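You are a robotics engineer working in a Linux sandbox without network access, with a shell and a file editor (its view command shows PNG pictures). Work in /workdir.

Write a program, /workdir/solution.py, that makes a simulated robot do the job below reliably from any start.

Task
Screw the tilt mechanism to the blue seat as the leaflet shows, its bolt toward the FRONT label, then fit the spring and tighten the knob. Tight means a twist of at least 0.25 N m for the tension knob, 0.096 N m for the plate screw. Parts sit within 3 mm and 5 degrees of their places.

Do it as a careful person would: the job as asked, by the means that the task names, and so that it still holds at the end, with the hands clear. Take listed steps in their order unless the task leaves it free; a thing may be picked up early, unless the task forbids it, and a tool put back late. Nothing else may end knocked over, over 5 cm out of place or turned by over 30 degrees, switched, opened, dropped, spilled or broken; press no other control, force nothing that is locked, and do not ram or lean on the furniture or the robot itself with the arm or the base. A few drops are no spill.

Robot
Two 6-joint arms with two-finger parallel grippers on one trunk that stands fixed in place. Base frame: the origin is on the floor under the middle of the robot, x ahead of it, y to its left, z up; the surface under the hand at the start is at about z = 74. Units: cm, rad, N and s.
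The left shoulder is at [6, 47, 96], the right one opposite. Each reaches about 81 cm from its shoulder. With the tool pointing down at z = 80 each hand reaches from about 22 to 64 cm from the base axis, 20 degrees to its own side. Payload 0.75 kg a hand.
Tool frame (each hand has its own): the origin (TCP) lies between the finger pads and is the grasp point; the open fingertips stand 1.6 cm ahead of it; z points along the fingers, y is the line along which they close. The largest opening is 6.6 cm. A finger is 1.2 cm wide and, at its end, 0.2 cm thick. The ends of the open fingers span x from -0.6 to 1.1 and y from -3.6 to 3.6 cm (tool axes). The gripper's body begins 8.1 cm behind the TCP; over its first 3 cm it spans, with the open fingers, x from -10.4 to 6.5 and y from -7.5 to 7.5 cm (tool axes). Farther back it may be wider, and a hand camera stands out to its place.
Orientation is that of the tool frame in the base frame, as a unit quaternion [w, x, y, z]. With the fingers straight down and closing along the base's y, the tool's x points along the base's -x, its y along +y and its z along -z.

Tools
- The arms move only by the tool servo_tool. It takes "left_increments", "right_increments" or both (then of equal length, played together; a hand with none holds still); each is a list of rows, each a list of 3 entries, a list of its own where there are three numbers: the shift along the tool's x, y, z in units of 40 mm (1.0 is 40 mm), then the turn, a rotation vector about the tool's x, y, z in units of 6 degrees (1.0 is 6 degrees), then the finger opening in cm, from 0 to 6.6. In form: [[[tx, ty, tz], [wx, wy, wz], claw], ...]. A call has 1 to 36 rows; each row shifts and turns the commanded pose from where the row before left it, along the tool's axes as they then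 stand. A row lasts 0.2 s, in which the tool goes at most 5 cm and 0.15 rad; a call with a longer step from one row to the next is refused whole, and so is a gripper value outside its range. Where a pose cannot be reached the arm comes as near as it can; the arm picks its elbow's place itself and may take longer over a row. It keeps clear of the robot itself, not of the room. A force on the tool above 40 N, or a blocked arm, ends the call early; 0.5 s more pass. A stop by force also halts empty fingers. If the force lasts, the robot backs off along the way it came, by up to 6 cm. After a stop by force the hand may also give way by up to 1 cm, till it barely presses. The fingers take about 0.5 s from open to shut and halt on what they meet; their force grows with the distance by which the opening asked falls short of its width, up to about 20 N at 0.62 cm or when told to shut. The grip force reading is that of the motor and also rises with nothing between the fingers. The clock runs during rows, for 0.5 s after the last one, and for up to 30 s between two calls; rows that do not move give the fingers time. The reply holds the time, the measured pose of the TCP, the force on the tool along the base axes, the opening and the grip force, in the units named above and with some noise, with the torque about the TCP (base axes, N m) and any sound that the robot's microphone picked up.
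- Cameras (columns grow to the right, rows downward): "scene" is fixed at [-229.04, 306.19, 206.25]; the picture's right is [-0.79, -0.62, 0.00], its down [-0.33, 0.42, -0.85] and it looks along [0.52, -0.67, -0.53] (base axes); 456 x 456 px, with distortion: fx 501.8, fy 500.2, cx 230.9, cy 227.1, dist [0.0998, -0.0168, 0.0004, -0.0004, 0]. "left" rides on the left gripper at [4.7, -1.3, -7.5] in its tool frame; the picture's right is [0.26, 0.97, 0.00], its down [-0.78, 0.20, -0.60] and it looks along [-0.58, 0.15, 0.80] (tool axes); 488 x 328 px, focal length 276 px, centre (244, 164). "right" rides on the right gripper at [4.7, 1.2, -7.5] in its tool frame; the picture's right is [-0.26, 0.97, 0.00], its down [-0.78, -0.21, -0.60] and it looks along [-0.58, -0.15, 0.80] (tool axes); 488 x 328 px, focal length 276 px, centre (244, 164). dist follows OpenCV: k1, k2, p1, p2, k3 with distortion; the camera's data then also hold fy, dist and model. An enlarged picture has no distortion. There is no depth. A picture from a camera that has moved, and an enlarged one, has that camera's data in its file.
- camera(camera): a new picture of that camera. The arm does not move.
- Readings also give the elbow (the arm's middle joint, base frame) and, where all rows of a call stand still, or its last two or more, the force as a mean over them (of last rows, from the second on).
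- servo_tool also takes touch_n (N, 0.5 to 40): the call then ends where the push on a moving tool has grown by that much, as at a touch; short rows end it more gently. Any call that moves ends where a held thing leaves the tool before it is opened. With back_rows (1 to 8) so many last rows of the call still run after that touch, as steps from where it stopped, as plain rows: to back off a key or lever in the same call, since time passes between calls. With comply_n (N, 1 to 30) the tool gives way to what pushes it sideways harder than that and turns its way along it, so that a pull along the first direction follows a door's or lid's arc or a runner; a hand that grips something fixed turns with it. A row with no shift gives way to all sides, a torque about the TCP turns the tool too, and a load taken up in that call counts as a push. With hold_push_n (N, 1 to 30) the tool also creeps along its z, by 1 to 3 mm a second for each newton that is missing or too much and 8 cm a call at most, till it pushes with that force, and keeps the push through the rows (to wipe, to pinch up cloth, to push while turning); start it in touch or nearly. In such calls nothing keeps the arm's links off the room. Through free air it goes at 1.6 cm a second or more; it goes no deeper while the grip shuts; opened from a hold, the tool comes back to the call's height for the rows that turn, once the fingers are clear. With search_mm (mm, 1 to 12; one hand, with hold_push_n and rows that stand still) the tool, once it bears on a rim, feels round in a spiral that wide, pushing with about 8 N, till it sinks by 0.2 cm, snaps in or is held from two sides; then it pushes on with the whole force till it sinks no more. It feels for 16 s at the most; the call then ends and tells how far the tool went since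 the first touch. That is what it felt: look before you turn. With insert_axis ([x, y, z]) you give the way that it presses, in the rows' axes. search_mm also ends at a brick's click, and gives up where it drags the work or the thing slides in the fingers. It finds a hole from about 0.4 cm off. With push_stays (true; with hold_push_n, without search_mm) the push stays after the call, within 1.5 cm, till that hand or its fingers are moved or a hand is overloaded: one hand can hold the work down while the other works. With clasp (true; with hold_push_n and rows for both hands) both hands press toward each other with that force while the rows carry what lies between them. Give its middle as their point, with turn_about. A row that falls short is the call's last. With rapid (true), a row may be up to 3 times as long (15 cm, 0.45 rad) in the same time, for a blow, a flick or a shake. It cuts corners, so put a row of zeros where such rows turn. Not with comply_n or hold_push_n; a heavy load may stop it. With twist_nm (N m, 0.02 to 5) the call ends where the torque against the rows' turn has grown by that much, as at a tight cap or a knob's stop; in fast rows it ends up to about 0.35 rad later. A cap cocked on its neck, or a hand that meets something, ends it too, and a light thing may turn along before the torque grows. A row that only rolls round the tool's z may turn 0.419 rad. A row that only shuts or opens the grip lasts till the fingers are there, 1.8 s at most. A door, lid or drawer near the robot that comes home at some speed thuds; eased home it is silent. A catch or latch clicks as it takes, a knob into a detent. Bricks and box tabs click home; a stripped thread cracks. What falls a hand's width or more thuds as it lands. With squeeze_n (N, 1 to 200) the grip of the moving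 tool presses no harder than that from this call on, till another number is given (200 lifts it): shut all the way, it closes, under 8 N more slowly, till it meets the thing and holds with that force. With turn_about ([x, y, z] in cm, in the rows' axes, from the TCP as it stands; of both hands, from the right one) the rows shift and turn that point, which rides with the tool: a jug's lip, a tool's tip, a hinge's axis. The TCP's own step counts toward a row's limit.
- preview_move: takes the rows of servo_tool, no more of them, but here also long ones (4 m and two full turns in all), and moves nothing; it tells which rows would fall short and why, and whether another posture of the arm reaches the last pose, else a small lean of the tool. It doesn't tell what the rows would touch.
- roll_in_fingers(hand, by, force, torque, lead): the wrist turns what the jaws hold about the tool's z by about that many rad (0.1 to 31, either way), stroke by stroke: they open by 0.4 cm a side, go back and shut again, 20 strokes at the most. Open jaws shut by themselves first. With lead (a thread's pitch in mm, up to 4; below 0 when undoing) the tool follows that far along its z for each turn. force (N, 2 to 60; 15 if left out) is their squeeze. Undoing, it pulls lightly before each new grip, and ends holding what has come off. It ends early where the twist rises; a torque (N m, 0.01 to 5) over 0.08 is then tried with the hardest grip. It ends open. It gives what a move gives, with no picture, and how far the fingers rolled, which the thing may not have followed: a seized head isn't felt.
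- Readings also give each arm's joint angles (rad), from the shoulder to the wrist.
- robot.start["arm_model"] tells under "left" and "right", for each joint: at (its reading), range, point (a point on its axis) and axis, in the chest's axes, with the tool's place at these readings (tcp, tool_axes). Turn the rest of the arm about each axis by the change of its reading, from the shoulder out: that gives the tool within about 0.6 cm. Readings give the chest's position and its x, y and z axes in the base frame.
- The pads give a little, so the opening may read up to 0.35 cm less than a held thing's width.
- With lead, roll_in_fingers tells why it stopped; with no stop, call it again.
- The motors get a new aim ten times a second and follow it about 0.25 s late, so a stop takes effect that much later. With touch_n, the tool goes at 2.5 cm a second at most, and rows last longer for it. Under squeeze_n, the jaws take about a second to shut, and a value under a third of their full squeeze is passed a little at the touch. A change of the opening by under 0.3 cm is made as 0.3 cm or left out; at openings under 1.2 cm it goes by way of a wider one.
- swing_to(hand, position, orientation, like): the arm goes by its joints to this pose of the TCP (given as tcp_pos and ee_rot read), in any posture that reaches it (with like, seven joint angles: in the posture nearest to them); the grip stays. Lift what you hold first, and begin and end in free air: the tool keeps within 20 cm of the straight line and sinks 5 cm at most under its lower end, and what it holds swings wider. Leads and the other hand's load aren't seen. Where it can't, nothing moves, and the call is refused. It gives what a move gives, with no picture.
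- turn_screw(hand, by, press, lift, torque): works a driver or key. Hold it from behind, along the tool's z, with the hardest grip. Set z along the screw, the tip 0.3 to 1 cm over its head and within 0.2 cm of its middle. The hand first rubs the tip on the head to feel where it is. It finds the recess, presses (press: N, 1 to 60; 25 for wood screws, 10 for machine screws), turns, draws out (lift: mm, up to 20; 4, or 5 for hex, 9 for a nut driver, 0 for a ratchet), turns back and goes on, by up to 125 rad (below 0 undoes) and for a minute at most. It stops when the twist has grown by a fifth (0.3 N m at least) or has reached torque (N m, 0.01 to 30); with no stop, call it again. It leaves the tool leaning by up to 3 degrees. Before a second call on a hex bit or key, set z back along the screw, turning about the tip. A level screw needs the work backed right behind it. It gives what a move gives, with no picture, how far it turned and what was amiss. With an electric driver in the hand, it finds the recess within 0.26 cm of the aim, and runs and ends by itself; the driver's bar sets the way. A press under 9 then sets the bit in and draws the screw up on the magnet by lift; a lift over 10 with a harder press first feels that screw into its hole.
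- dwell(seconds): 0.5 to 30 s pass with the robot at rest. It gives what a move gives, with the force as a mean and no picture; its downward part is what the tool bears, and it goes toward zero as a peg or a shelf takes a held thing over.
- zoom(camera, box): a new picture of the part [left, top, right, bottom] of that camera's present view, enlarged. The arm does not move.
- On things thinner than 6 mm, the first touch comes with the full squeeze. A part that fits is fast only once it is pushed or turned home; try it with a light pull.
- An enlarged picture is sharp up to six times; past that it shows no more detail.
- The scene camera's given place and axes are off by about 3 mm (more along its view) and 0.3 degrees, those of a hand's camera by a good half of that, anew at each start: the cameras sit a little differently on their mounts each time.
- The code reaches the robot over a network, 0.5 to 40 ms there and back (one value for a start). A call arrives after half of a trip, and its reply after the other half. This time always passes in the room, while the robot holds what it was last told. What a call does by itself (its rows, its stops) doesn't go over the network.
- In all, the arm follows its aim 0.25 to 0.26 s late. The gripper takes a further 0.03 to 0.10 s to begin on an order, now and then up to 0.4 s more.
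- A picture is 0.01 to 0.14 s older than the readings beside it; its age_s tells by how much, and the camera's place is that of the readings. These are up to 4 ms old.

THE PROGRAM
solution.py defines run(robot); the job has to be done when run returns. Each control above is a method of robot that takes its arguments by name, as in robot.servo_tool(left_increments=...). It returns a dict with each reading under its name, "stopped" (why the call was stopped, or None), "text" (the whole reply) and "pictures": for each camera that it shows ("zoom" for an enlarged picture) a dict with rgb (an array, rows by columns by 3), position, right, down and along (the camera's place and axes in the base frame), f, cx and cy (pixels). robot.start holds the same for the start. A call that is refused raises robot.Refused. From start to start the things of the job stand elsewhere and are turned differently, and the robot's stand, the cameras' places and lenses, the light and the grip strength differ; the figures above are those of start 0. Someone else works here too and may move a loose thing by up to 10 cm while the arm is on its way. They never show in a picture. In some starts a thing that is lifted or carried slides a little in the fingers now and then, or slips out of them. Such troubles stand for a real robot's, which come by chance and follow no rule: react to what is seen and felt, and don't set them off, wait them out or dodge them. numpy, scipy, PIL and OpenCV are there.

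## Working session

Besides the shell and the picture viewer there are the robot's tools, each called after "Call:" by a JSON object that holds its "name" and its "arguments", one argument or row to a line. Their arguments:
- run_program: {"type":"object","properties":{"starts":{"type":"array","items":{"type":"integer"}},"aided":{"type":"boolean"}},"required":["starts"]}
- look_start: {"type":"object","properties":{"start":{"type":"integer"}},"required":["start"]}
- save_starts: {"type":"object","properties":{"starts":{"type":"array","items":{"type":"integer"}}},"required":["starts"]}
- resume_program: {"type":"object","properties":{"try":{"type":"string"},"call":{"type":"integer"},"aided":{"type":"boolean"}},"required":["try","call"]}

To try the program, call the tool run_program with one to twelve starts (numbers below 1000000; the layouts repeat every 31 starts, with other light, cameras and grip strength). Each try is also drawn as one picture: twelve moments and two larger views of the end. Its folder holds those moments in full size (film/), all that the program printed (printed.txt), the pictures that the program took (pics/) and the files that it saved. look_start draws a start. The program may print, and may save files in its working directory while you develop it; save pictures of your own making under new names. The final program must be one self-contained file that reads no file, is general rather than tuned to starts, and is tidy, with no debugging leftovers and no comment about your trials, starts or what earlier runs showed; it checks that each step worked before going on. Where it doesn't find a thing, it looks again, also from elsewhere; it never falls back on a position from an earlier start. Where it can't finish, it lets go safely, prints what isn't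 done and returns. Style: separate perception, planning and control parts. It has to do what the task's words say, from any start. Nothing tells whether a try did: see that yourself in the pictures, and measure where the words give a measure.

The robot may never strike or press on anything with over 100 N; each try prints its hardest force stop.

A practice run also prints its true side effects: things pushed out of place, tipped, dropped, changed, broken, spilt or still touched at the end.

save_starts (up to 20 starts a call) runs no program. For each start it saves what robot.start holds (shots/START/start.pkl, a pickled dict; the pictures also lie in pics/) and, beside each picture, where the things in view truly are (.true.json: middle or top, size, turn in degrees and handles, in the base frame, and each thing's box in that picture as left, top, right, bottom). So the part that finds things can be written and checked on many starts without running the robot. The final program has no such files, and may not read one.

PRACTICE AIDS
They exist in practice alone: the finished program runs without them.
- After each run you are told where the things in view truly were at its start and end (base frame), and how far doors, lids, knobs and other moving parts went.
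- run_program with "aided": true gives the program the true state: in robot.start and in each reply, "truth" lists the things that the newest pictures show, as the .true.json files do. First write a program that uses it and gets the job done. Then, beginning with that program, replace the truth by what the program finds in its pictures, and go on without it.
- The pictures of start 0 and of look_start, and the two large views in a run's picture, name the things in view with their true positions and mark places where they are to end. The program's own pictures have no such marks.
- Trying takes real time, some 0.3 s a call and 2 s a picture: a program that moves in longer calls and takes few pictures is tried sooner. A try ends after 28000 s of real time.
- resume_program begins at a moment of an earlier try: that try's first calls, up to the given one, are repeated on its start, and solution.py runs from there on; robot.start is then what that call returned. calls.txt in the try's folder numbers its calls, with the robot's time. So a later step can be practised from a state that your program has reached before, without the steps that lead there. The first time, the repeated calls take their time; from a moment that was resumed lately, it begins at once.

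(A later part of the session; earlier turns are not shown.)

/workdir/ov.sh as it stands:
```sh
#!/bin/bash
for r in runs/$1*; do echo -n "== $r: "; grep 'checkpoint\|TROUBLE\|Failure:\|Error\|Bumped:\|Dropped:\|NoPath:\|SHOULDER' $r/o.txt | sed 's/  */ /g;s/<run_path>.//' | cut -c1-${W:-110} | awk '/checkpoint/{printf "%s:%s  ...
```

```bash
cd /workdir && ./ov.sh 112 2>&1 | cut -c1-200 | head -60
```

```text
== runs/112_start188: cal:107 
   #141 TROUBLE mech:412 right:437 screws:685 driver:1028 spring:1126 knob:1230 tight:1385 
== runs/112_start189: cal:101 mech:242 right:293 screws:592 driver:892 spring:983 knob:1033 tight:1244 
== runs/112_start191: cal:109 mech:163 right:235 screws:440 driver:737 spring:798 knob:898 tight:1057 
== runs/112_start194: cal:94 mech:241 right:280 
   #430 TROUBLE [ 33.648 -11.578 83.341] screws:829 driver:1117 spring:1172 knob:1221 tight:1349 
== runs/112_start196: cal:99 mech:155 right:179 screws:388 driver:688 spring:748 knob:852 tight:1013 
== runs/112_start199: cal:95 mech:149 right:173 screws:371 
   Failure: a screw could not be driven home driver:804 
   Failure: the spring that fell is out of reach 
   Failure: the spring that fell is out of reach 
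   Failure: the spring that fell is out of reach 
== runs/112_start203: cal:112 mech:190 right:215 screws:417 driver:702 spring:762 
   Failure: the tension knob that fell was not found knob:1250 tight:1411 
== runs/112_start205: cal:114 mech:364 right:394 screws:640 driver:939 spring:1001 knob:1141 tight:1353 
== runs/112_start209: cal:106 mech:161 right:195 screws:397 driver:680 spring:741 knob:841 tight:1001 
== runs/112_start211: cal:102 mech:545 right:562 screws:818 driver:1262 spring:1327 
   Failure: the tension knob that fell was not found 
   Failure: the right hand cannot reach [59.1 -5.2 92.6] from where it is knob:1794 tight:2007 
== runs/112_start215: cal:109 mech:348 right:375 screws:616 driver:915 spring:979 knob:1055 tight:1267 
== runs/112_start218: cal:113 mech:438 right:460 screws:996 driver:1293 spring:1357 knob:1465 tight:1718 
```

```bash
cd /workdir && wc -l runs/112_start199/o.txt && grep -n "" runs/112_start199/o.txt | cut -c1-200 | tail -90
```

```text
298 runs/112_start199/o.txt
209:#771       level 0.79 [0. 0. 0.]
210:#783       level 0.91 [-0.06  0.03  0.1 ]
211:#793       level 0.84 [-0.03  0.06  0.1 ]
212:#803       level 0.84 [ 0.03 -0.09  0.  ]
213:#804 checkpoint driver call 804 t 905.5 cpu 66
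214:#807       bolt 0.82 [-0.06  0.    0.  ]
215:#814 carry right 0.18635934519163921 (27, 0) None
216:#820       stands 0.03
217:#860 carry right 0.02051237911563586 (27, 0) None
218:#865       stands 0.76
219:#871 gap 2.88 [ 0.04  -0.046 -0.014] (27, 0) [ 0.336  0.305 -0.891]
220:#875 travel True [array([ 56., -32.,  80.]), array([ 56., -32.,  94.]), array([53., -4., 94.])]
221:#890    lowered [0. 0. 0.] [ 1.39  -1.035  4.908]
222:#902    lowered [0.52 0.3  0.  ] [0.762 0.833 6.03 ]
223:#913    lowered [0.  0.6 0. ] [0.192 0.984 6.309]
224:#929    lowered [-0.52  0.3   0.  ] [-1.972  2.215  2.298]
225:#936    lowered [-0.52 -0.3   0.  ] [-0.228  0.064  6.484]
226:#946    lowered [ 0.  -0.6  0. ] [ 0.122 -0.23   6.327]
227:#957    lowered [ 0.52 -0.3   0.  ] [ 1.601 -0.891  4.554]
228:#971    lowered [0.55  0.953 0.   ] [1.286 0.754 1.096]
229:#985    lowered [0.706 0.863 0.   ] [1.206 0.899 1.058]
230:#999    lowered [0.55  0.773 0.   ] [1.143 0.779 1.029]
231:#1013    lowered [0.394 0.863 0.   ] [0.91  0.885 0.977]
232:#1027    lowered [0.394 1.043 0.   ] [0.802 1.043 0.911]
233:#1041    lowered [0.55  1.133 0.   ] [0.897 1.123 0.874]
234:#1055    lowered [0.706 1.043 0.   ] [1.075 1.146 0.816]
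235:#1069    lowered [0.55  0.953 0.   ] [0.848 1.019 0.812]
236:#1082       ring 0.15
237:#1088 likely 0.56 [55.465 -2.389 83.8  ]
238:#1097       fallen ['0/80.1:0.25', '0/83.8:0.33', '90/80.1:0.30', '90/83.8:0.51']
239:#1097 examine spring [55.465 -2.389 83.8  ] 0.52 (array([53.767, -3.647, 85.23 ]), array([0.777, 0.629, 0.   ]))
240:#1107 gap 2.79 [-0.193  0.394  0.278] (48, 180) [ 0.52   0.421 -0.743]
241:#1111 travel True [array([53., -4., 88.]), array([53., -4., 96.]), array([52., -4., 95.]), array([53., -4., 94.])]
242:#1124    lowered [0. 0. 0.] [0.249 0.26  5.38 ]
243:#1138    lowered [0.52 0.3  0.  ] [0.645 0.366 0.399]
244:#1151       ring 0.13
245:#1163 likely 0.68 [58.265 -4.389 79.8  ]
246:#1180       fallen ['0/79.8:0.42', '0/80.1:0.43', '90/79.8:0.65', '90/80.1:0.65']
247:#1180 examine spring [58.265 -4.389 79.8  ] 0.65 (array([56.193, -4.174, 81.23 ]), array([1., 0., 0.]))
248:#1180 STEPFAIL Traceback (most recent call last):
249:  File "solution.py", line 3309, in upto
250:    for f in fs: f()
251:                 ~^^
252:  File "solution.py", line 3301, in <lambda>
253:    return (('cal',lambda:print(J.calibrate().round(2),J.seat.p)),('mech',MechanismStep(J).run),('right',J.survey_tools),('screws',S.run),('driver',lambda:(J.__dict__.get('again') and S.run(),J.__
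254:                                                                                                                                                                                                    
255:  File "solution.py", line 3158, in fit
256:    bench.lost = self.salvage.lay_out(kind, place, lambda other: self.plan(kind, other))
257:                 ~~~~~~~~~~~~~~~~~~~~^^^^^^^^^^^^^^^^^^^^^^^^^^^^^^^^^^^^^^^^^^^^^^^^^^^
258:  File "solution.py", line 2199, in lay_out
259:    raise Failure(f"the {kind.NAME} that fell is out of reach")
260:<run_path>.Failure: the spring that fell is out of reach
261:
262:#1193       ring 0.14
263:#1199 likely 0.74 [58.493 -4.274 79.8  ]
264:#1215       fallen ['0/79.8:0.37', '0/80.1:0.37', '90/79.8:0.67', '90/80.1:0.66']
265:#1215 examine spring [58.493 -4.274 79.8  ] 0.67 (array([56.207, -4.203, 81.23 ]), array([1., 0., 0.]))
266:#1215 STEPFAIL Traceback (most recent call last):
267:  File "solution.py", line 3309, in upto
268:    for f in fs: f()
269:                 ~^^
270:  File "solution.py", line 3301, in <lambda>
271:    return (('cal',lambda:print(J.calibrate().round(2),J.seat.p)),('mech',MechanismStep(J).run),('right',J.survey_tools),('screws',S.run),('driver',lambda:(J.__dict__.get('again') and S.run(),J.__
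272:                                                                                                                                                                                                    
273:  File "solution.py", line 3158, in fit
274:    bench.lost = self.salvage.lay_out(kind, place, lambda other: self.plan(kind, other))
275:                 ~~~~~~~~~~~~~~~~~~~~^^^^^^^^^^^^^^^^^^^^^^^^^^^^^^^^^^^^^^^^^^^^^^^^^^^
276:  File "solution.py", line 2199, in lay_out
277:    raise Failure(f"the {kind.NAME} that fell is out of reach")
278:<run_path>.Failure: the spring that fell is out of reach
279:
280:#1228       ring 0.13
281:#1234 likely 0.7 [58.307 -4.303 79.8  ]
282:#1249       fallen ['0/79.8:0.40', '0/80.1:0.38', '90/79.8:0.68', '90/80.1:0.68']
283:#1249 examine spring [58.307 -4.303 79.8  ] 0.69 (array([56.166, -4.162, 81.23 ]), array([ 0.999, -0.035,  0.   ]))
284:#1249 STEPFAIL Traceback (most recent call last):
285:  File "solution.py", line 3309, in upto
286:    for f in fs: f()
287:                 ~^^
288:  File "solution.py", line 3301, in <lambda>
289:    return (('cal',lambda:print(J.calibrate().round(2),J.seat.p)),('mech',MechanismStep(J).run),('right',J.survey_tools),('screws',S.run),('driver',lambda:(J.__dict__.get('again') and S.run(),J.__
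290:                                                                                                                                                                                                    
291:  File "solution.py", line 3158, in fit
292:    bench.lost = self.salvage.lay_out(kind, place, lambda other: self.plan(kind, other))
293:                 ~~~~~~~~~~~~~~~~~~~~^^^^^^^^^^^^^^^^^^^^^^^^^^^^^^^^^^^^^^^^^^^^^^^^^^^
294:  File "solution.py", line 2199, in lay_out
295:    raise Failure(f"the {kind.NAME} that fell is out of reach")
296:<run_path>.Failure: the spring that fell is out of reach
297:
298:#1254 real 1461 s, 1255 calls
```

```bash
cd /workdir && cat src/65_bolt.py
```

```text
Carry = namedtuple("Carry", "cost hand place take put spot")


class BoltStep:
    """Puts the spring and the knob on the bolt, and tightens the knob."""

    TWISTS = (0.42, 0.35)   # N m: what ends a stroke, and the next one that confirms it
    TURNS = 7

    def __init__(self, bench):
        self.bench = bench
        self.salvage = Salvage(bench)
        self.bolt = None

    def find_bolt(self):
        bench = self.bench
        for half in (0.6, 1.2, 0.8):
            if half == 0.8:
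                bench.follow_work()
            spot = bench.places[Mechanism](Mechanism.BOLT)
            self.bolt = bench.inspect(bench.right, spot, lambda view: find_bolt(view, spot, half), views=4)
            if self.bolt is not None:
                return
        raise Failure("the bolt is not seen")

    def on_bolt(self, z):
        return np.r_[self.bolt[:2], z]

    def plan(self, kind, place, spot=None):
        """The best way to carry a thing from a place to the bolt, or to a given spot; None if there is none."""
        goal, ends, options = Pose(self.on_bolt(kind.SEATED) if spot is None else spot), [place], []
        if kind is Spring and place.R[2, 2] < 0.5:
            ends.append(place @ Pose(kind.HEIGHT * UP, rot_x(math.pi)))
        elif 0.5 < place.R[2, 2] <= 0.99:
            ends = [place @ Pose(R=rot_z(deg(turn))) for turn in range(0, 360, 20)]
        for hand in (self.bench.right, self.bench.left):
            planner = hand.planner
            puts = planner.grips(kind, goal, self.bolt[2] + 2 - kind.SEATED, ignore=[Spring.NAME])
            for end in ends if puts else ():
                pair = planner.pair(planner.grips(kind, end, 7.5, head_on=True), puts)
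                if pair is not None:
                    options.append(Carry(pair[0].cost + pair[1].cost - hand.arm.side, hand, end, *pair, spot))
        return min(options, key=lambda carry: carry.cost, default=None)

    def plan_relay(self, kind, place):
        """The best way to a free spot from where the thing can be carried to the bolt; None if there is none."""
        options = []
        for spot in self.salvage.free_spots(kind, place):
            second = self.plan(kind, Pose(spot))
            first = second and self.plan(kind, place, spot)
            if first:
                options.append(first._replace(cost=first.cost + second.cost))
        return min(options, key=lambda carry: carry.cost, default=None)

    def plan_standing(self, kind):
        """Finds a standing thing anew, and checks from just before the grip that it is still there; gives the plan."""
        bench = self.bench
        for attempt in range(6):
            looker = bench.nearer(bench.places[kind].p)
            bench.park(bench.other(looker))
            shift, place = bench.look_again(looker, kind), bench.places[kind]
            carry = self.plan(kind, place) or self.plan_relay(kind, place)
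            if carry is None:
                raise Failure(f"no grip carries the {kind.NAME} to the bolt")
            dbg('carry', carry.hand.name, carry.cost, carry.take.style, carry.spot)
            bench.make_room(carry.hand, carry.take.before)
            carry.hand.grip(kind.OPENING)
            carry.hand.travel(carry.take.before)
            if stands_at(carry.hand.picture(), kind, place) or (attempt and shift < 0.5):
                return carry
        raise Failure(f"the {kind.NAME} is not seen to stay at its place")

    def lower(self, hand, kind, foot, R, spots, within):
        """Lowers the held thing at spot after spot, until it comes within some height of its level; gives that spot."""
        for spot in spots:
            def at(z):
                return Pose(np.r_[spot[:2], z] - R @ foot, R)

            if hand.pose(foot)[2] < self.bolt[2] + 0.6:
                hand.slide(hand.pose.shifted((self.bolt[2] + 1.5 - hand.pose(foot)[2]) * UP), 0.6)
            hand.approach(at(self.bolt[2] + 1.2), foot, within=0.05, tries=4)
            for z in np.arange(kind.SEATED + 0.1, self.bolt[2] + 0.5, 0.6)[::-1]:
                hand.step(at(z))
                if hand.pose(foot)[2] - z > 0.8:
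                    break
            dbg('   lowered', spot - self.bolt, hand.pose(foot) - self.on_bolt(kind.SEATED))
            if hand.pose(foot)[2] < kind.SEATED + within:
                return spot
        return None

    def put(self, hand, kind, foot, grip):
        """Puts the held thing over the bolt, feeling round about if it stops on the bolt's end."""
        self.bench.make_room(hand, grip.before)
        hand.travel(grip.before)
        spot = self.lower(hand, kind, foot, grip.pose.R, round_about(self.bolt, 0.6, 1.1), 1.3)
        if spot is None:
            raise Failure(f"the {kind.NAME} does not go over the bolt")
        if hand.pose(foot)[2] > kind.SEATED + 0.55:
            self.lower(hand, kind, foot, grip.pose.R, round_about(spot, 0.18)[::-1], 0.55)
        hand.let_go(kind)

    def pictures(self, kind, z):
        """Pictures from several sides of the top of a thing whose foot is at a level on the bolt."""
        bench, top = self.bench, self.on_bolt(z + kind.HEIGHT)
        hand = min((bench.right, bench.left), key=lambda hand: norm(hand.pose.p - top))
        return [hand.picture(top, 9.0) for _ in bench.watch(
            hand, top + grid([-2, 2], [-2, 2], 0.3), (17, 28), (deg(10), deg(40)), 3, 3, [kind.NAME, Mechanism.NAME])]

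    def seated(self, kind):
        """Whether a thing is seen to rest on the bolt, where it is noted for now."""
        spot, finder = self.on_bolt(kind.SEATED), find_spring_on_bolt if kind is Spring else find_knob_on_bolt
        self.bench.note(kind, Pose(spot))
        return finder(self.pictures(kind, kind.SEATED), spot) is not None

    def plan_perched(self):
        """The way to take the knob anew if it is seen perched on the bolt's end, else None."""
        z = Knob.SEATED + Knob.PERCH
        place = find_perched_knob(self.pictures(Knob, z), self.on_bolt(z))
        return place and self.plan(Knob, place)

    def move(self, kind, carry):
        """Carries a thing as planned, and notes where it is to be looked for then."""
        bench, hand = self.bench, carry.hand
        bench.make_room(hand, carry.take.before)
        held = hand.pick_up(kind, carry.place, carry.take)
        if held is None:
            bench.lost = carry.place.p
        elif carry.spot is None:
            self.put(hand, kind, held.p, carry.put)
            bench.lost = self.bolt
        else:
            bench.lost = self.salvage.set_down(hand, kind, held, Pose(carry.spot), carry.put)

    def fit(self, kind):
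        """Brings a thing onto the bolt, from where it stands or from wherever it falls on the way."""
        bench = self.bench
        if self.bolt is None:
            self.find_bolt()
        for _ in range(12):
            near = bench.lost is not None and norm((bench.lost - self.bolt)[:2]) < 4
            try:
                if bench.lost is None:
                    self.move(kind, self.plan_standing(kind))
                elif near and self.seated(kind):
                    bench.lost = None
                    return
                elif near and kind is Knob and (carry := self.plan_perched()):
                    self.move(kind, carry)
                else:
                    place = self.salvage.find(kind, bench.lost, [bench.places[Knob if kind is Spring else Spring].p])
                    bench.lost, carry = place.p, self.plan(kind, place) or self.plan_relay(kind, place)
                    if carry is not None:
                        self.move(kind, carry)
                    else:
                        bench.lost = self.salvage.lay_out(kind, place, lambda other: self.plan(kind, other))
            except Dropped:
                bench.after_drop()
                dbg('TROUBLE', bench.lost)
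        raise Failure(f"the {kind.NAME} could not be put on the bolt")

    def plan_strokes(self):
        """The hand that turns the knob, and its postures for a stroke: whole sixths of a turn where they fit."""
        point = self.on_bolt(Knob.SEATED + Knob.GRIP - Knob.TRAVEL / 2)
        hand, stroke = max(((hand, hand.planner.stroke(point, [Spring.NAME, Knob.NAME, "other arm"]))
                            for hand in (self.bench.right, self.bench.left)), key=lambda plan: (len(plan[1]) - 1) // 12)
        if len(stroke) < 6:
            raise Failure("no hand can turn the knob")
        spare = (len(stroke) - 1) % 12 if len(stroke) > 12 else 0
        return hand, stroke[spare // 2:][:len(stroke) - spare]

    @staticmethod
    def turn(hand, stroke, twist):
        """Turns what the hand grips through a stroke; tells if the twist ended that.

        The twist counts from the beginning of a call, so each part of the stroke begins slack.
        """
        for k in range(0, len(stroke) - 1, 12):
            try:
                hand.follow(stroke[k:k + 13], deg(2.6), twist_nm=twist)
            except (Tight, Dropped) as end:
                return isinstance(end, Tight)
            finally:
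                dbg('   part', k, hand.link.reading[hand.name + '_torque'], hand.link.reading[hand.name + '_force'], hand.gap)
                hand.relax()
        return False

    def wind(self):
        """Turns the knob, stroke by stroke, until two strokes in a row end by the twist. Tells if they did."""
        hand, stroke = self.plan_strokes()
        dbg('stroke', hand.name, len(stroke), stroke[0], stroke[-1], hand.arm.tool(stroke[0]).R[:, 2])
        begin = hand.arm.tool(stroke[0])
        forth = [hand.arm.solve(hand.arm.tool(q).shifted(-0.15 * UP * k / len(stroke)), q, 0.0)
                 for k, q in enumerate(stroke)]
        self.bench.park(self.bench.other(hand))
        hand.grip(Hand.OPEN)
        hand.travel(hand.planner.line(stroke[0], begin.shifted(5 * UP))[-1])
        hand.approach(begin.shifted(4.5 * UP), tries=3)
        hand.slide(begin, 0.8)
        steps = stops = 0
        while stops < 2 and steps * 5 < 360 * self.TURNS and Knob.WIDTHS[0] < hand.grip(0.0) < Knob.WIDTHS[1]:
            stops = stops + 1 if self.turn(hand, forth, self.TWISTS[stops]) else 0
            reached, gripped = int(hand.planner.distance(np.array(stroke), hand.q).argmin()), hand.gap > Knob.WIDTHS[0]
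            steps += max(reached, 3)
            dbg('turned', steps * 5, stops)
            hand.grip(Hand.OPEN)
            if not gripped:
                break
            if stops < 2 and reached:
                hand.follow(stroke[reached::-1])
        hand.grip(Hand.OPEN)
        hand.slide(hand.pose.shifted(5 * UP))
        return stops == 2

    def knob_level(self):
        """How high the knob's foot is on the bolt, whose place is noted anew."""
        for attempt in range(4):
            z = Knob.SEATED - Knob.TRAVEL * (0.3 if attempt % 2 else 1.0)
            foot = find_knob_on_bolt(self.pictures(Knob, z), self.on_bolt(z))
            if foot is not None:
                self.bolt = np.r_[foot[:2], self.bolt[2]]
                return foot[2]
            if attempt == 1 and self.bench.follow_work():
                self.bolt = self.bench.places[Mechanism](Mechanism.BOLT)
        raise Failure("the knob is not seen on the bolt")

    def tighten(self):
        for _ in range(3):
            stopped = self.wind()
            if self.knob_level() < Knob.SEATED - 0.4 and stopped:
                return
        raise Failure("the knob is not tight")
```

```bash
cd /workdir && cat src/61_salvage.py; grep -n "" runs/112_start199/o.txt | cut -c1-180 | sed -n 95,213p
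```

```text
class Salvage:
    """Finds round things that have fallen, and lays them out so that a hand can stand them up."""

    def __init__(self, bench):
        self.bench = bench
        self.views = []   # the pictures of the spot that was examined last

    def levels(self, point, half):
        """The point on each level of the ground round about it."""
        spread = np.linspace(-half, half, 5)
        levels = {round(self.bench.ground(point + offset)[2], 2) for offset in grid(spread, spread).reshape(-1, 3)}
        return [np.r_[point[:2], level] for level in sorted(levels)]

    def examine(self, hand, kind, spot):
        """Looks closely at a point of the ground from several sides; gives the thing's pose if it lies there."""
        middle = spot + 0.3 * kind.SIZE * UP
        points = middle + grid([-0.5, 0.5], [-0.5, 0.5]) * kind.SIZE
        self.views, distance = [], np.array([17, 27]) + max(0.0, 1.5 * kind.SIZE - 9)
        for slant in np.radians([(8, 32), (30, 55)]):
            if len(self.views) < 2:
                self.views += [hand.picture(middle, 2.6 * kind.SIZE)
                               for _ in self.bench.watch(hand, points, distance, slant, 3, 4, [kind.NAME])]
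        score, pose = fit_fallen(self.views, kind, self.levels(spot, 1.0)) if len(self.views) > 1 else (0.0, None)
        dbg('examine', kind.NAME, spot, round(score, 2), pose and (pose.p, pose.R[:, 2]))
        return pose if score >= kind.LOOK.sure else None

    def find(self, kind, spot, known=()):
        """Searches ever wider squares round a spot, the likeliest places first; known are those of like things."""
        bench, tried, span = self.bench, list(known), 9 + kind.SIZE
        hand, spots = bench.nearer(spot), []
        bench.park(bench.other(hand))
        bench.obstacles[kind.NAME] = [bench.obstacles[name][0].raised(kind.SIZE - 1.5) for name in ("table", "seat")]

        def away(point, others, share):
            return all(norm((point - other)[:2]) > share * kind.SIZE for other in others)

        def examined(least, count):
            for score, place in sorted(spots, key=lambda found: -found[0]):
                if count and score > least and away(place, tried, 0.6):
                    dbg('likely', round(score, 2), place)
                    tried.append(place)
                    count, pose = count - 1, self.examine(hand, kind, place)
                    if pose is not None and away(pose(middle_of(kind)), known, 0.4):
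                        (low, _), (high, r) = np.min(kind.PROFILE, axis=0), np.max(kind.PROFILE, axis=0)
                        bench.obstacles[kind.NAME] = [Box((-r, -r, low), (r, r, high), pose)]
                        return pose
            return None

        for half in (5, 12, 20, 28):
            count = math.ceil(half / (0.35 * span))
            spread = (np.arange(count) - (count - 1) / 2) * 2 * half / count
            tiles = np.array([bench.ground(point) + 0.5 * UP for point in spot + grid(spread, spread).reshape(-1, 3)])
            looks = np.zeros(len(tiles), int)
            for _ in bench.watch(hand, tiles, (22, 32), (0, deg(35)), 3, 2 * count + 1, [kind.NAME]):
                for k in np.flatnonzero(hand.planner.in_sight(hand.q, tiles, [kind.NAME]) & (looks < 3)):
                    looks[k] += 1
                    view = hand.picture(tiles[k], 0.7 * span + 2 * kind.SIZE)
                    spots += [(score - norm((place - spot)[:2]) / 150, place)
                              for score, place in self.likely(view, kind, tiles[k], 0.6 * span)]
                if pose := examined(0.52, 2):
                    return pose
            if pose := examined(0.0, 4):
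                return pose
        raise Failure(f"the {kind.NAME} that fell was not found")

    def likely(self, view, kind, centre, half):
        """The points of the ground at which a picture shows something like the thing, with their scores."""
        spots, levels = [], self.levels(centre, half)
        for level in (b for a, b in zip([np.zeros(3)] + levels, levels) if b[2] > a[2] + 0.5):
            for score, pose in spot_fallen(view, kind, level, half):
                spot = np.r_[pose(middle_of(kind))[:2], level[2]]
                if any(abs(other[2] - level[2]) < 0.5 for other in self.levels(spot, 0.8)):
                    spots.append((score, spot))
        return spots

    def pinches(self, hand, kind, place):
        """Any ways to get the fingers round a fallen thing, the best first: those that close across it."""
        found, (length, width) = [], (np.ptp(kind.PROFILE, axis=0)[0], 2 * np.max(kind.PROFILE, axis=0)[1])
        for azimuth, lean, roll in itertools.product(range(0, 360, 30), (8, 30, 45, 57), (0, 180)):
            R = leaning(math.atan2(place.R[1, 2], place.R[0, 2]) + deg(azimuth), deg(lean), deg(roll))
            askew = abs(R[:, 1] @ place.R[:, 2])
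            if length * askew + width * (1 - askew) < Hand.OPEN or askew < 0.6:
                opening = min(Hand.OPEN, kind.OPENING + 0.5 * kind.SIZE * askew)
                pose = kind.grasp(place, R) if askew < 0.1 else Pose(place(middle_of(kind)) - 1.2 * R[:, 2], R)
                found += [grip._replace(cost=grip.cost + 3 * askew)
                          for grip in hand.planner.reaches(kind, place, pose, opening, kind.NEAR + 2.5, True)]
        return sorted(found, key=lambda grip: grip.cost)

    def free_spots(self, kind, place):
        """Free points of the ground, far from the table's edges: near a place, on the seat or to the left of it."""
        bench, point, away = self.bench, place(middle_of(kind)), min(2.2 * kind.SIZE, 13)
        own = np.r_[point[:2], min(bench.ground(point)[2], TABLE if point[2] < Seat.TOP else math.inf)]
        spots = [own] + [own + away * rot_z(deg(angle))[:, 0] for angle in (0, 45, -45, 90, -90, 135, -135)]
        spots += [*bench.seat(Seat.FREE), np.r_[bench.seat.p[:2] + [-10, 31], TABLE]]
        boxes, safe = bench.right.planner.boxes([kind.NAME]), Box((-17, -50, -9), (20, 50, 9), Pose(bench.seat.p))
        return [spot for spot in spots
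                if safe.distance(spot) < 0 and len(self.levels(spot, 0.6 * kind.SIZE)) == 1
                and abs(bench.ground(spot)[2] - spot[2]) < 0.1
                and min(box.distance(spot + 2.5 * UP) for box in boxes) > 2.1]

    def lay_out(self, kind, place, usable):
        """Moves a fallen thing to a free spot where it lies so that usable holds for its pose; gives that spot."""
        bench, spheres, boxes = self.bench, np.array(kind.SPHERES), self.bench.right.planner.boxes([kind.NAME])
        takes = sorted(((hand, grip) for hand in (bench.right, bench.left) for grip in self.pinches(hand, kind, place)),
                       key=lambda take: take[1].cost)
        tilts = min(math.acos(max(-1.0, place.R[2, 2])), deg(110)), deg(max(kind.TILTS[:2]))
        for spot, turn in itertools.product(self.free_spots(kind, place), (180, 140, 220, 90, 270, 0)):
            frame = Pose(spot, rot_z(bench.nearer(spot).arm.bearing(spot) + deg(turn)))
            target, lying = (frame @ resting(kind.PROFILE, tilt) for tilt in tilts)
            if any((box.distance(target(spheres[:, :3])) < spheres[:, 3] - 1.0).any() for box in boxes):
                continue
            options = []
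            for hand, take in takes:
                if len(options) < 4:
                    planner, held = hand.planner, place.inverse() @ take.pose
                    spin = math.atan2(-target.R[2, 1], -target.R[2, 0]) - math.atan2(held.R[1, 2], held.R[0, 2])
                    pose = target @ Pose(R=rot_z(spin)) @ held
                    options += [(planner.cost(take, put), hand, take, put)
                                for put in planner.reaches(kind, target, pose, take.opening, kind.NEAR + 2.5, False)]
            if options and usable(lying):
                _, hand, take, put = min(options, key=lambda option: option[0])
                dbg('lay out', hand.name, spot, turn, take.cost, take.pose.R[:, 2], put.pose.R[:, 2])
                bench.make_room(hand, take.before)
                held = hand.pick_up(kind, place, take)
                return place(middle_of(kind)) if held is None else self.set_down(hand, kind, held, target, put)
        raise Failure(f"the {kind.NAME} that fell is out of reach")

    def set_down(self, hand, kind, held, place, grip):
        """Puts the held thing down at a place and lets go; gives where its middle is then."""
        goal = Pose(place.p - grip.pose.R @ held.p, grip.pose.R)
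        self.bench.make_room(hand, grip.before)
        hand.travel(grip.before)
        hand.step(goal.shifted(1.0 * UP))
        hand.approach(goal.shifted(0.7 * UP), tries=2)
        hand.advance(goal)
        hand.let_go(kind)
        return place(middle_of(kind))
95:#466       body 0.69
96:#467       bit 0.64 [-0.149 -0.057 -0.001]
97:#467 look [-0.031  0.052 -0.042] [ 0.042  0.05  -0.014]
98:#467 travel False [array([61., -9., 99.]), array([ 59.,  -5., 106.]), array([ 49.,   0., 105.]), array([ 34.,   0., 101.])]
99:#477       body 0.73
100:#478       bit 0.76 [-0.157 -0.004 -0.   ]
101:#478 look [-0.013  0.056  0.014] [-0.007  0.029 -0.008]
102:#478 held out [33.535 -0.017 86.733] [-0.001  0.003  1.   ] [ 0.696  0.396  1.68  -1.567 -1.031 -2.028] [ 0.794 -0.075  2.144  1.994  0.526  0.965] [ 0.     0.    18.654]
103:#483 REFUSED swing_to it found no way there; nothing moved
104:#485 REFUSED swing_to it found no way there; nothing moved
105:#487 gap 4.25 [0.892 0.132 1.955 2.155 0.461 0.837] [ 0.049 -0.038 -0.017]
106:#493 drive left 2 (np.float64(0.0), array([0.663, 0.12 , 2.088, 2.642, 0.437, 0.411]), array([False]))
107:#493 travel True [array([ 34.,  -0., 106.]), array([ 45.,  11., 103.])]
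108:#496       body 0.73
109:#497       bit 0.59 [ 0.091 -0.054 -0.001]
110:#497 look [ 0.039 -0.344 -0.783] [-0.455 -0.26  -0.36 ]
111:#497       head 0.82 [-0.08 -0.02  0.  ]
112:#508 hover [0.009 0.012 0.371]
113:#511     press [-0.367  0.051 -0.649] 0
114:#513     press [-0.023  0.279 -0.946] 0
115:#515     press [-0.169  0.037 -1.056] 0
116:#517     press [-0.745 -0.157 -1.698] 0
117:#519     press [ 0.016  0.333 -2.009] 0
118:#523     out 3 [0.208 0.163 0.887] 0.047069242937231026
119:#527       body 0.81
120:#528       bit 0.68 [ 0.011 -0.01   0.   ]
121:#528 look [0.019 0.516 0.385] [ 1.193 -0.063 -0.015]
122:#528 travel True [array([ 45.,  11., 103.]), array([ 34.,   0., 106.])]
123:#531       body 0.83
124:#532       bit 0.59 [ 0.062 -0.001 -0.   ]
125:#532 look [ 0.058 -0.016  0.067] [-0.099 -0.016 -0.003]
126:#532 held out [34.002 -0.171 87.115] [-0.002  0.005  1.   ] [0.88  0.136 1.95  2.154 0.478 0.845] [0.537 0.305 1.784 1.54  1.218 1.086] [ 0.     0.    14.604]
127:#541 gap 4.2 [0.686 0.398 1.682 1.611 1.083 1.096] [0.094 0.111 0.057]
128:#546 travel True [array([ 34.,   0., 102.]), array([ 66., -35., 114.]), array([ 66., -35., 100.])]
129:#550       body 0.80
130:#551       bit 0.80 [-0.01  -0.061  0.001]
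131:#551 look [0.084 0.44  0.434] [ 1.34  -0.168 -0.153]
132:#552       mouth 0.76 [0.21 0.   0.  ]
133:#563       body 0.77
134:#564       bit 0.84 [-0.026 -0.022 -0.   ]
135:#564 look [-0.017  0.037 -0.001] [ 0.008  0.001 -0.   ]
136:#566 back [0.278 0.026 0.145] 0.2295561603815277
137:#576 driver (array([ 0.178, -0.227, -0.   ]), 0.22457138877512328)
138:#576 STEPFAIL Traceback (most recent call last):
139:  File "solution.py", line 3309, in upto
140:    for f in fs: f()
141:                 ~^^
142:  File "solution.py", line 2990, in run
143:    raise Failure("a screw could not be driven home")
144:<run_path>.Failure: a screw could not be driven home
145:
146:#593 FOLLOW [-0.031  0.038  0.   ] -0.00028377185235850533
147:#597       head 0.89 [-0.02 -0.1   0.  ]
148:#597 [99.   0.4  0.1  1.1] [ 0.8 99.   1.   0.1] 2 [1]
149:#603 driver (array([ 0.237, -0.247, -0.   ]), 0.24285213012282636)
150:#614 gap 4.18 [0.077 0.644 1.779 2.653 0.682 0.335] [0.085 0.025 0.076]
151:#622 lifted [ 0.27  -0.092  9.214] [-0.005  0.003  1.   ] [0.076 0.446 1.747 2.443 0.499 0.58 ] [False]
152:#624       body 0.80
153:#625       bit 0.84 [ 0.031 -0.079  0.001]
154:#625 look [-0.274 -0.018 -0.117] [-0.012  1.094 -0.277]
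155:#625 travel True [array([ 66., -35.,  98.]), array([ 66., -35., 113.]), array([ 34.,   0., 101.])]
156:#629       body 0.84
157:#630       bit 0.77 [ 0.062 -0.172  0.   ]
158:#630 look [-0.004  0.013 -0.052] [ 0.351  0.148 -0.032]
159:#630 held out [33.662 -0.05  86.629] [ 0.004 -0.001  1.   ] [0.691 0.404 1.689 1.616 1.085 1.066] [ 0.794 -0.076  2.143  1.992  0.525  0.968] [ 0.     0.    18.695]
160:#639 gap 4.16 [0.891 0.139 1.942 2.124 0.456 0.874] [-0.061 -0.138 -0.042]
161:#644 drive left 2 (np.float64(0.0), array([0.597, 0.132, 2.042, 2.236, 0.518, 0.722]), array([False]))
162:#644 travel True [array([ 34.,  -0., 105.]), array([ 44.,  11., 103.])]
163:#647       body 0.85
164:#648       bit 0.60 [ 0.013 -0.008 -0.   ]
165:#648 look [-0.008 -0.058  0.011] [-0.408 -0.335 -0.281]
166:#648       head 0.83 [-0.06  0.12  0.  ]
167:#659 hover [-0.017 -0.005  0.315]
168:#662     press [-0.047  0.042 -0.484] 0
169:#664     press [ 0.    -0.025 -0.608] 0
170:#666     press [ 0.021 -0.024 -0.699] 0
171:#668     press [ 0.014 -0.013 -0.808] 0
172:#670     press [-0.017  0.02  -0.935] 0
173:#672     press [-0.065  0.056 -1.04 ] 1
174:#676     out 3 [ 0.138 -0.076  0.792] 0.05542355493607565
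175:#678 drive left 1 (np.float64(0.0), array([0.456, 0.443, 1.557, 1.973, 0.401, 1.04 ]), array([False]))
176:#678 travel True [array([ 45.,  11., 103.]), array([ 59.,  12., 103.])]
177:#681       body 0.83
178:#682       bit 0.56 [ 0.078 -0.207  0.001]
179:#682 look [ 0.016 -0.053  0.502] [0.406 0.127 0.032]
180:#682       head 0.81 [ 0.   -0.04  0.  ]
181:#687 hover [0.028 0.002 0.378]
182:#690     press [-0.001 -0.04   0.139] 0
183:#692     press [ 0.007 -0.029  0.088] 0
184:#694     press [ 0.03   0.008 -0.025] 0
185:#696     press [-0.056  0.067 -0.192] 0
186:#698     press [-0.088  0.039 -0.341] 0
187:#700     press [-0.079  0.101 -0.567] 0
188:#702     press [-0.028  0.033 -0.567] 1
189:#706     out 3 [ 0.301 -0.024  0.931] 0.04898031106501344
190:#710       body 0.88
191:#711       bit 0.41 [ 0.033 -0.074 -0.002]
192:#711 look [-0.052  0.073 -0.297] [-0.328 -0.096 -0.024]
193:#711 travel True [array([ 60.,  12., 103.]), array([ 60.,  12., 106.]), array([ 50.,   5., 106.]), array([ 34.,  -0., 106.])]
194:#716       body 0.75
195:#717       bit 0.61 [ 0.067 -0.075  0.001]
196:#717 look [ 0.026 -0.087 -0.096] [-0.109  0.158  0.043]
197:#717 held out [33.786  0.08  86.534] [ 0.002 -0.005  1.   ] [0.708 0.341 1.631 1.531 1.049 1.217] [0.777 0.006 2.21  2.202 0.632 0.74 ] [ 0.     0.    14.508]
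198:#724 gap 4.16 [0.871 0.217 2.001 2.33  0.579 0.661] [-0.096  0.076  0.031]
199:#729 travel True [array([ 34.,   0., 101.]), array([ 65., -35., 113.]), array([ 65., -35.,  99.])]
200:#733       body 0.83
201:#734       bit 0.82 [ 0.024 -0.093  0.005]
202:#734 look [-0.106  0.814 -0.469] [3.016 0.372 0.039]
203:#735       mouth 0.78 [0.21 0.   0.  ]
204:#748       body 0.82
205:#749       bit 0.76 [ 0.002 -0.034  0.   ]
206:#749 look [-0.029  0.074 -0.009] [ 0.053  0.024 -0.007]
207:#751 back [0.395 0.037 0.464] 0.25373348177686283
208:#760 driver (array([-0.568, -0.111,  0.   ]), 0.2898263484603132)
209:#771       level 0.79 [0. 0. 0.]
210:#783       level 0.91 [-0.06  0.03  0.1 ]
211:#793       level 0.84 [-0.03  0.06  0.1 ]
212:#803       level 0.84 [ 0.03 -0.09  0.  ]
213:#804 checkpoint driver call 804 t 905.5 cpu 66
```

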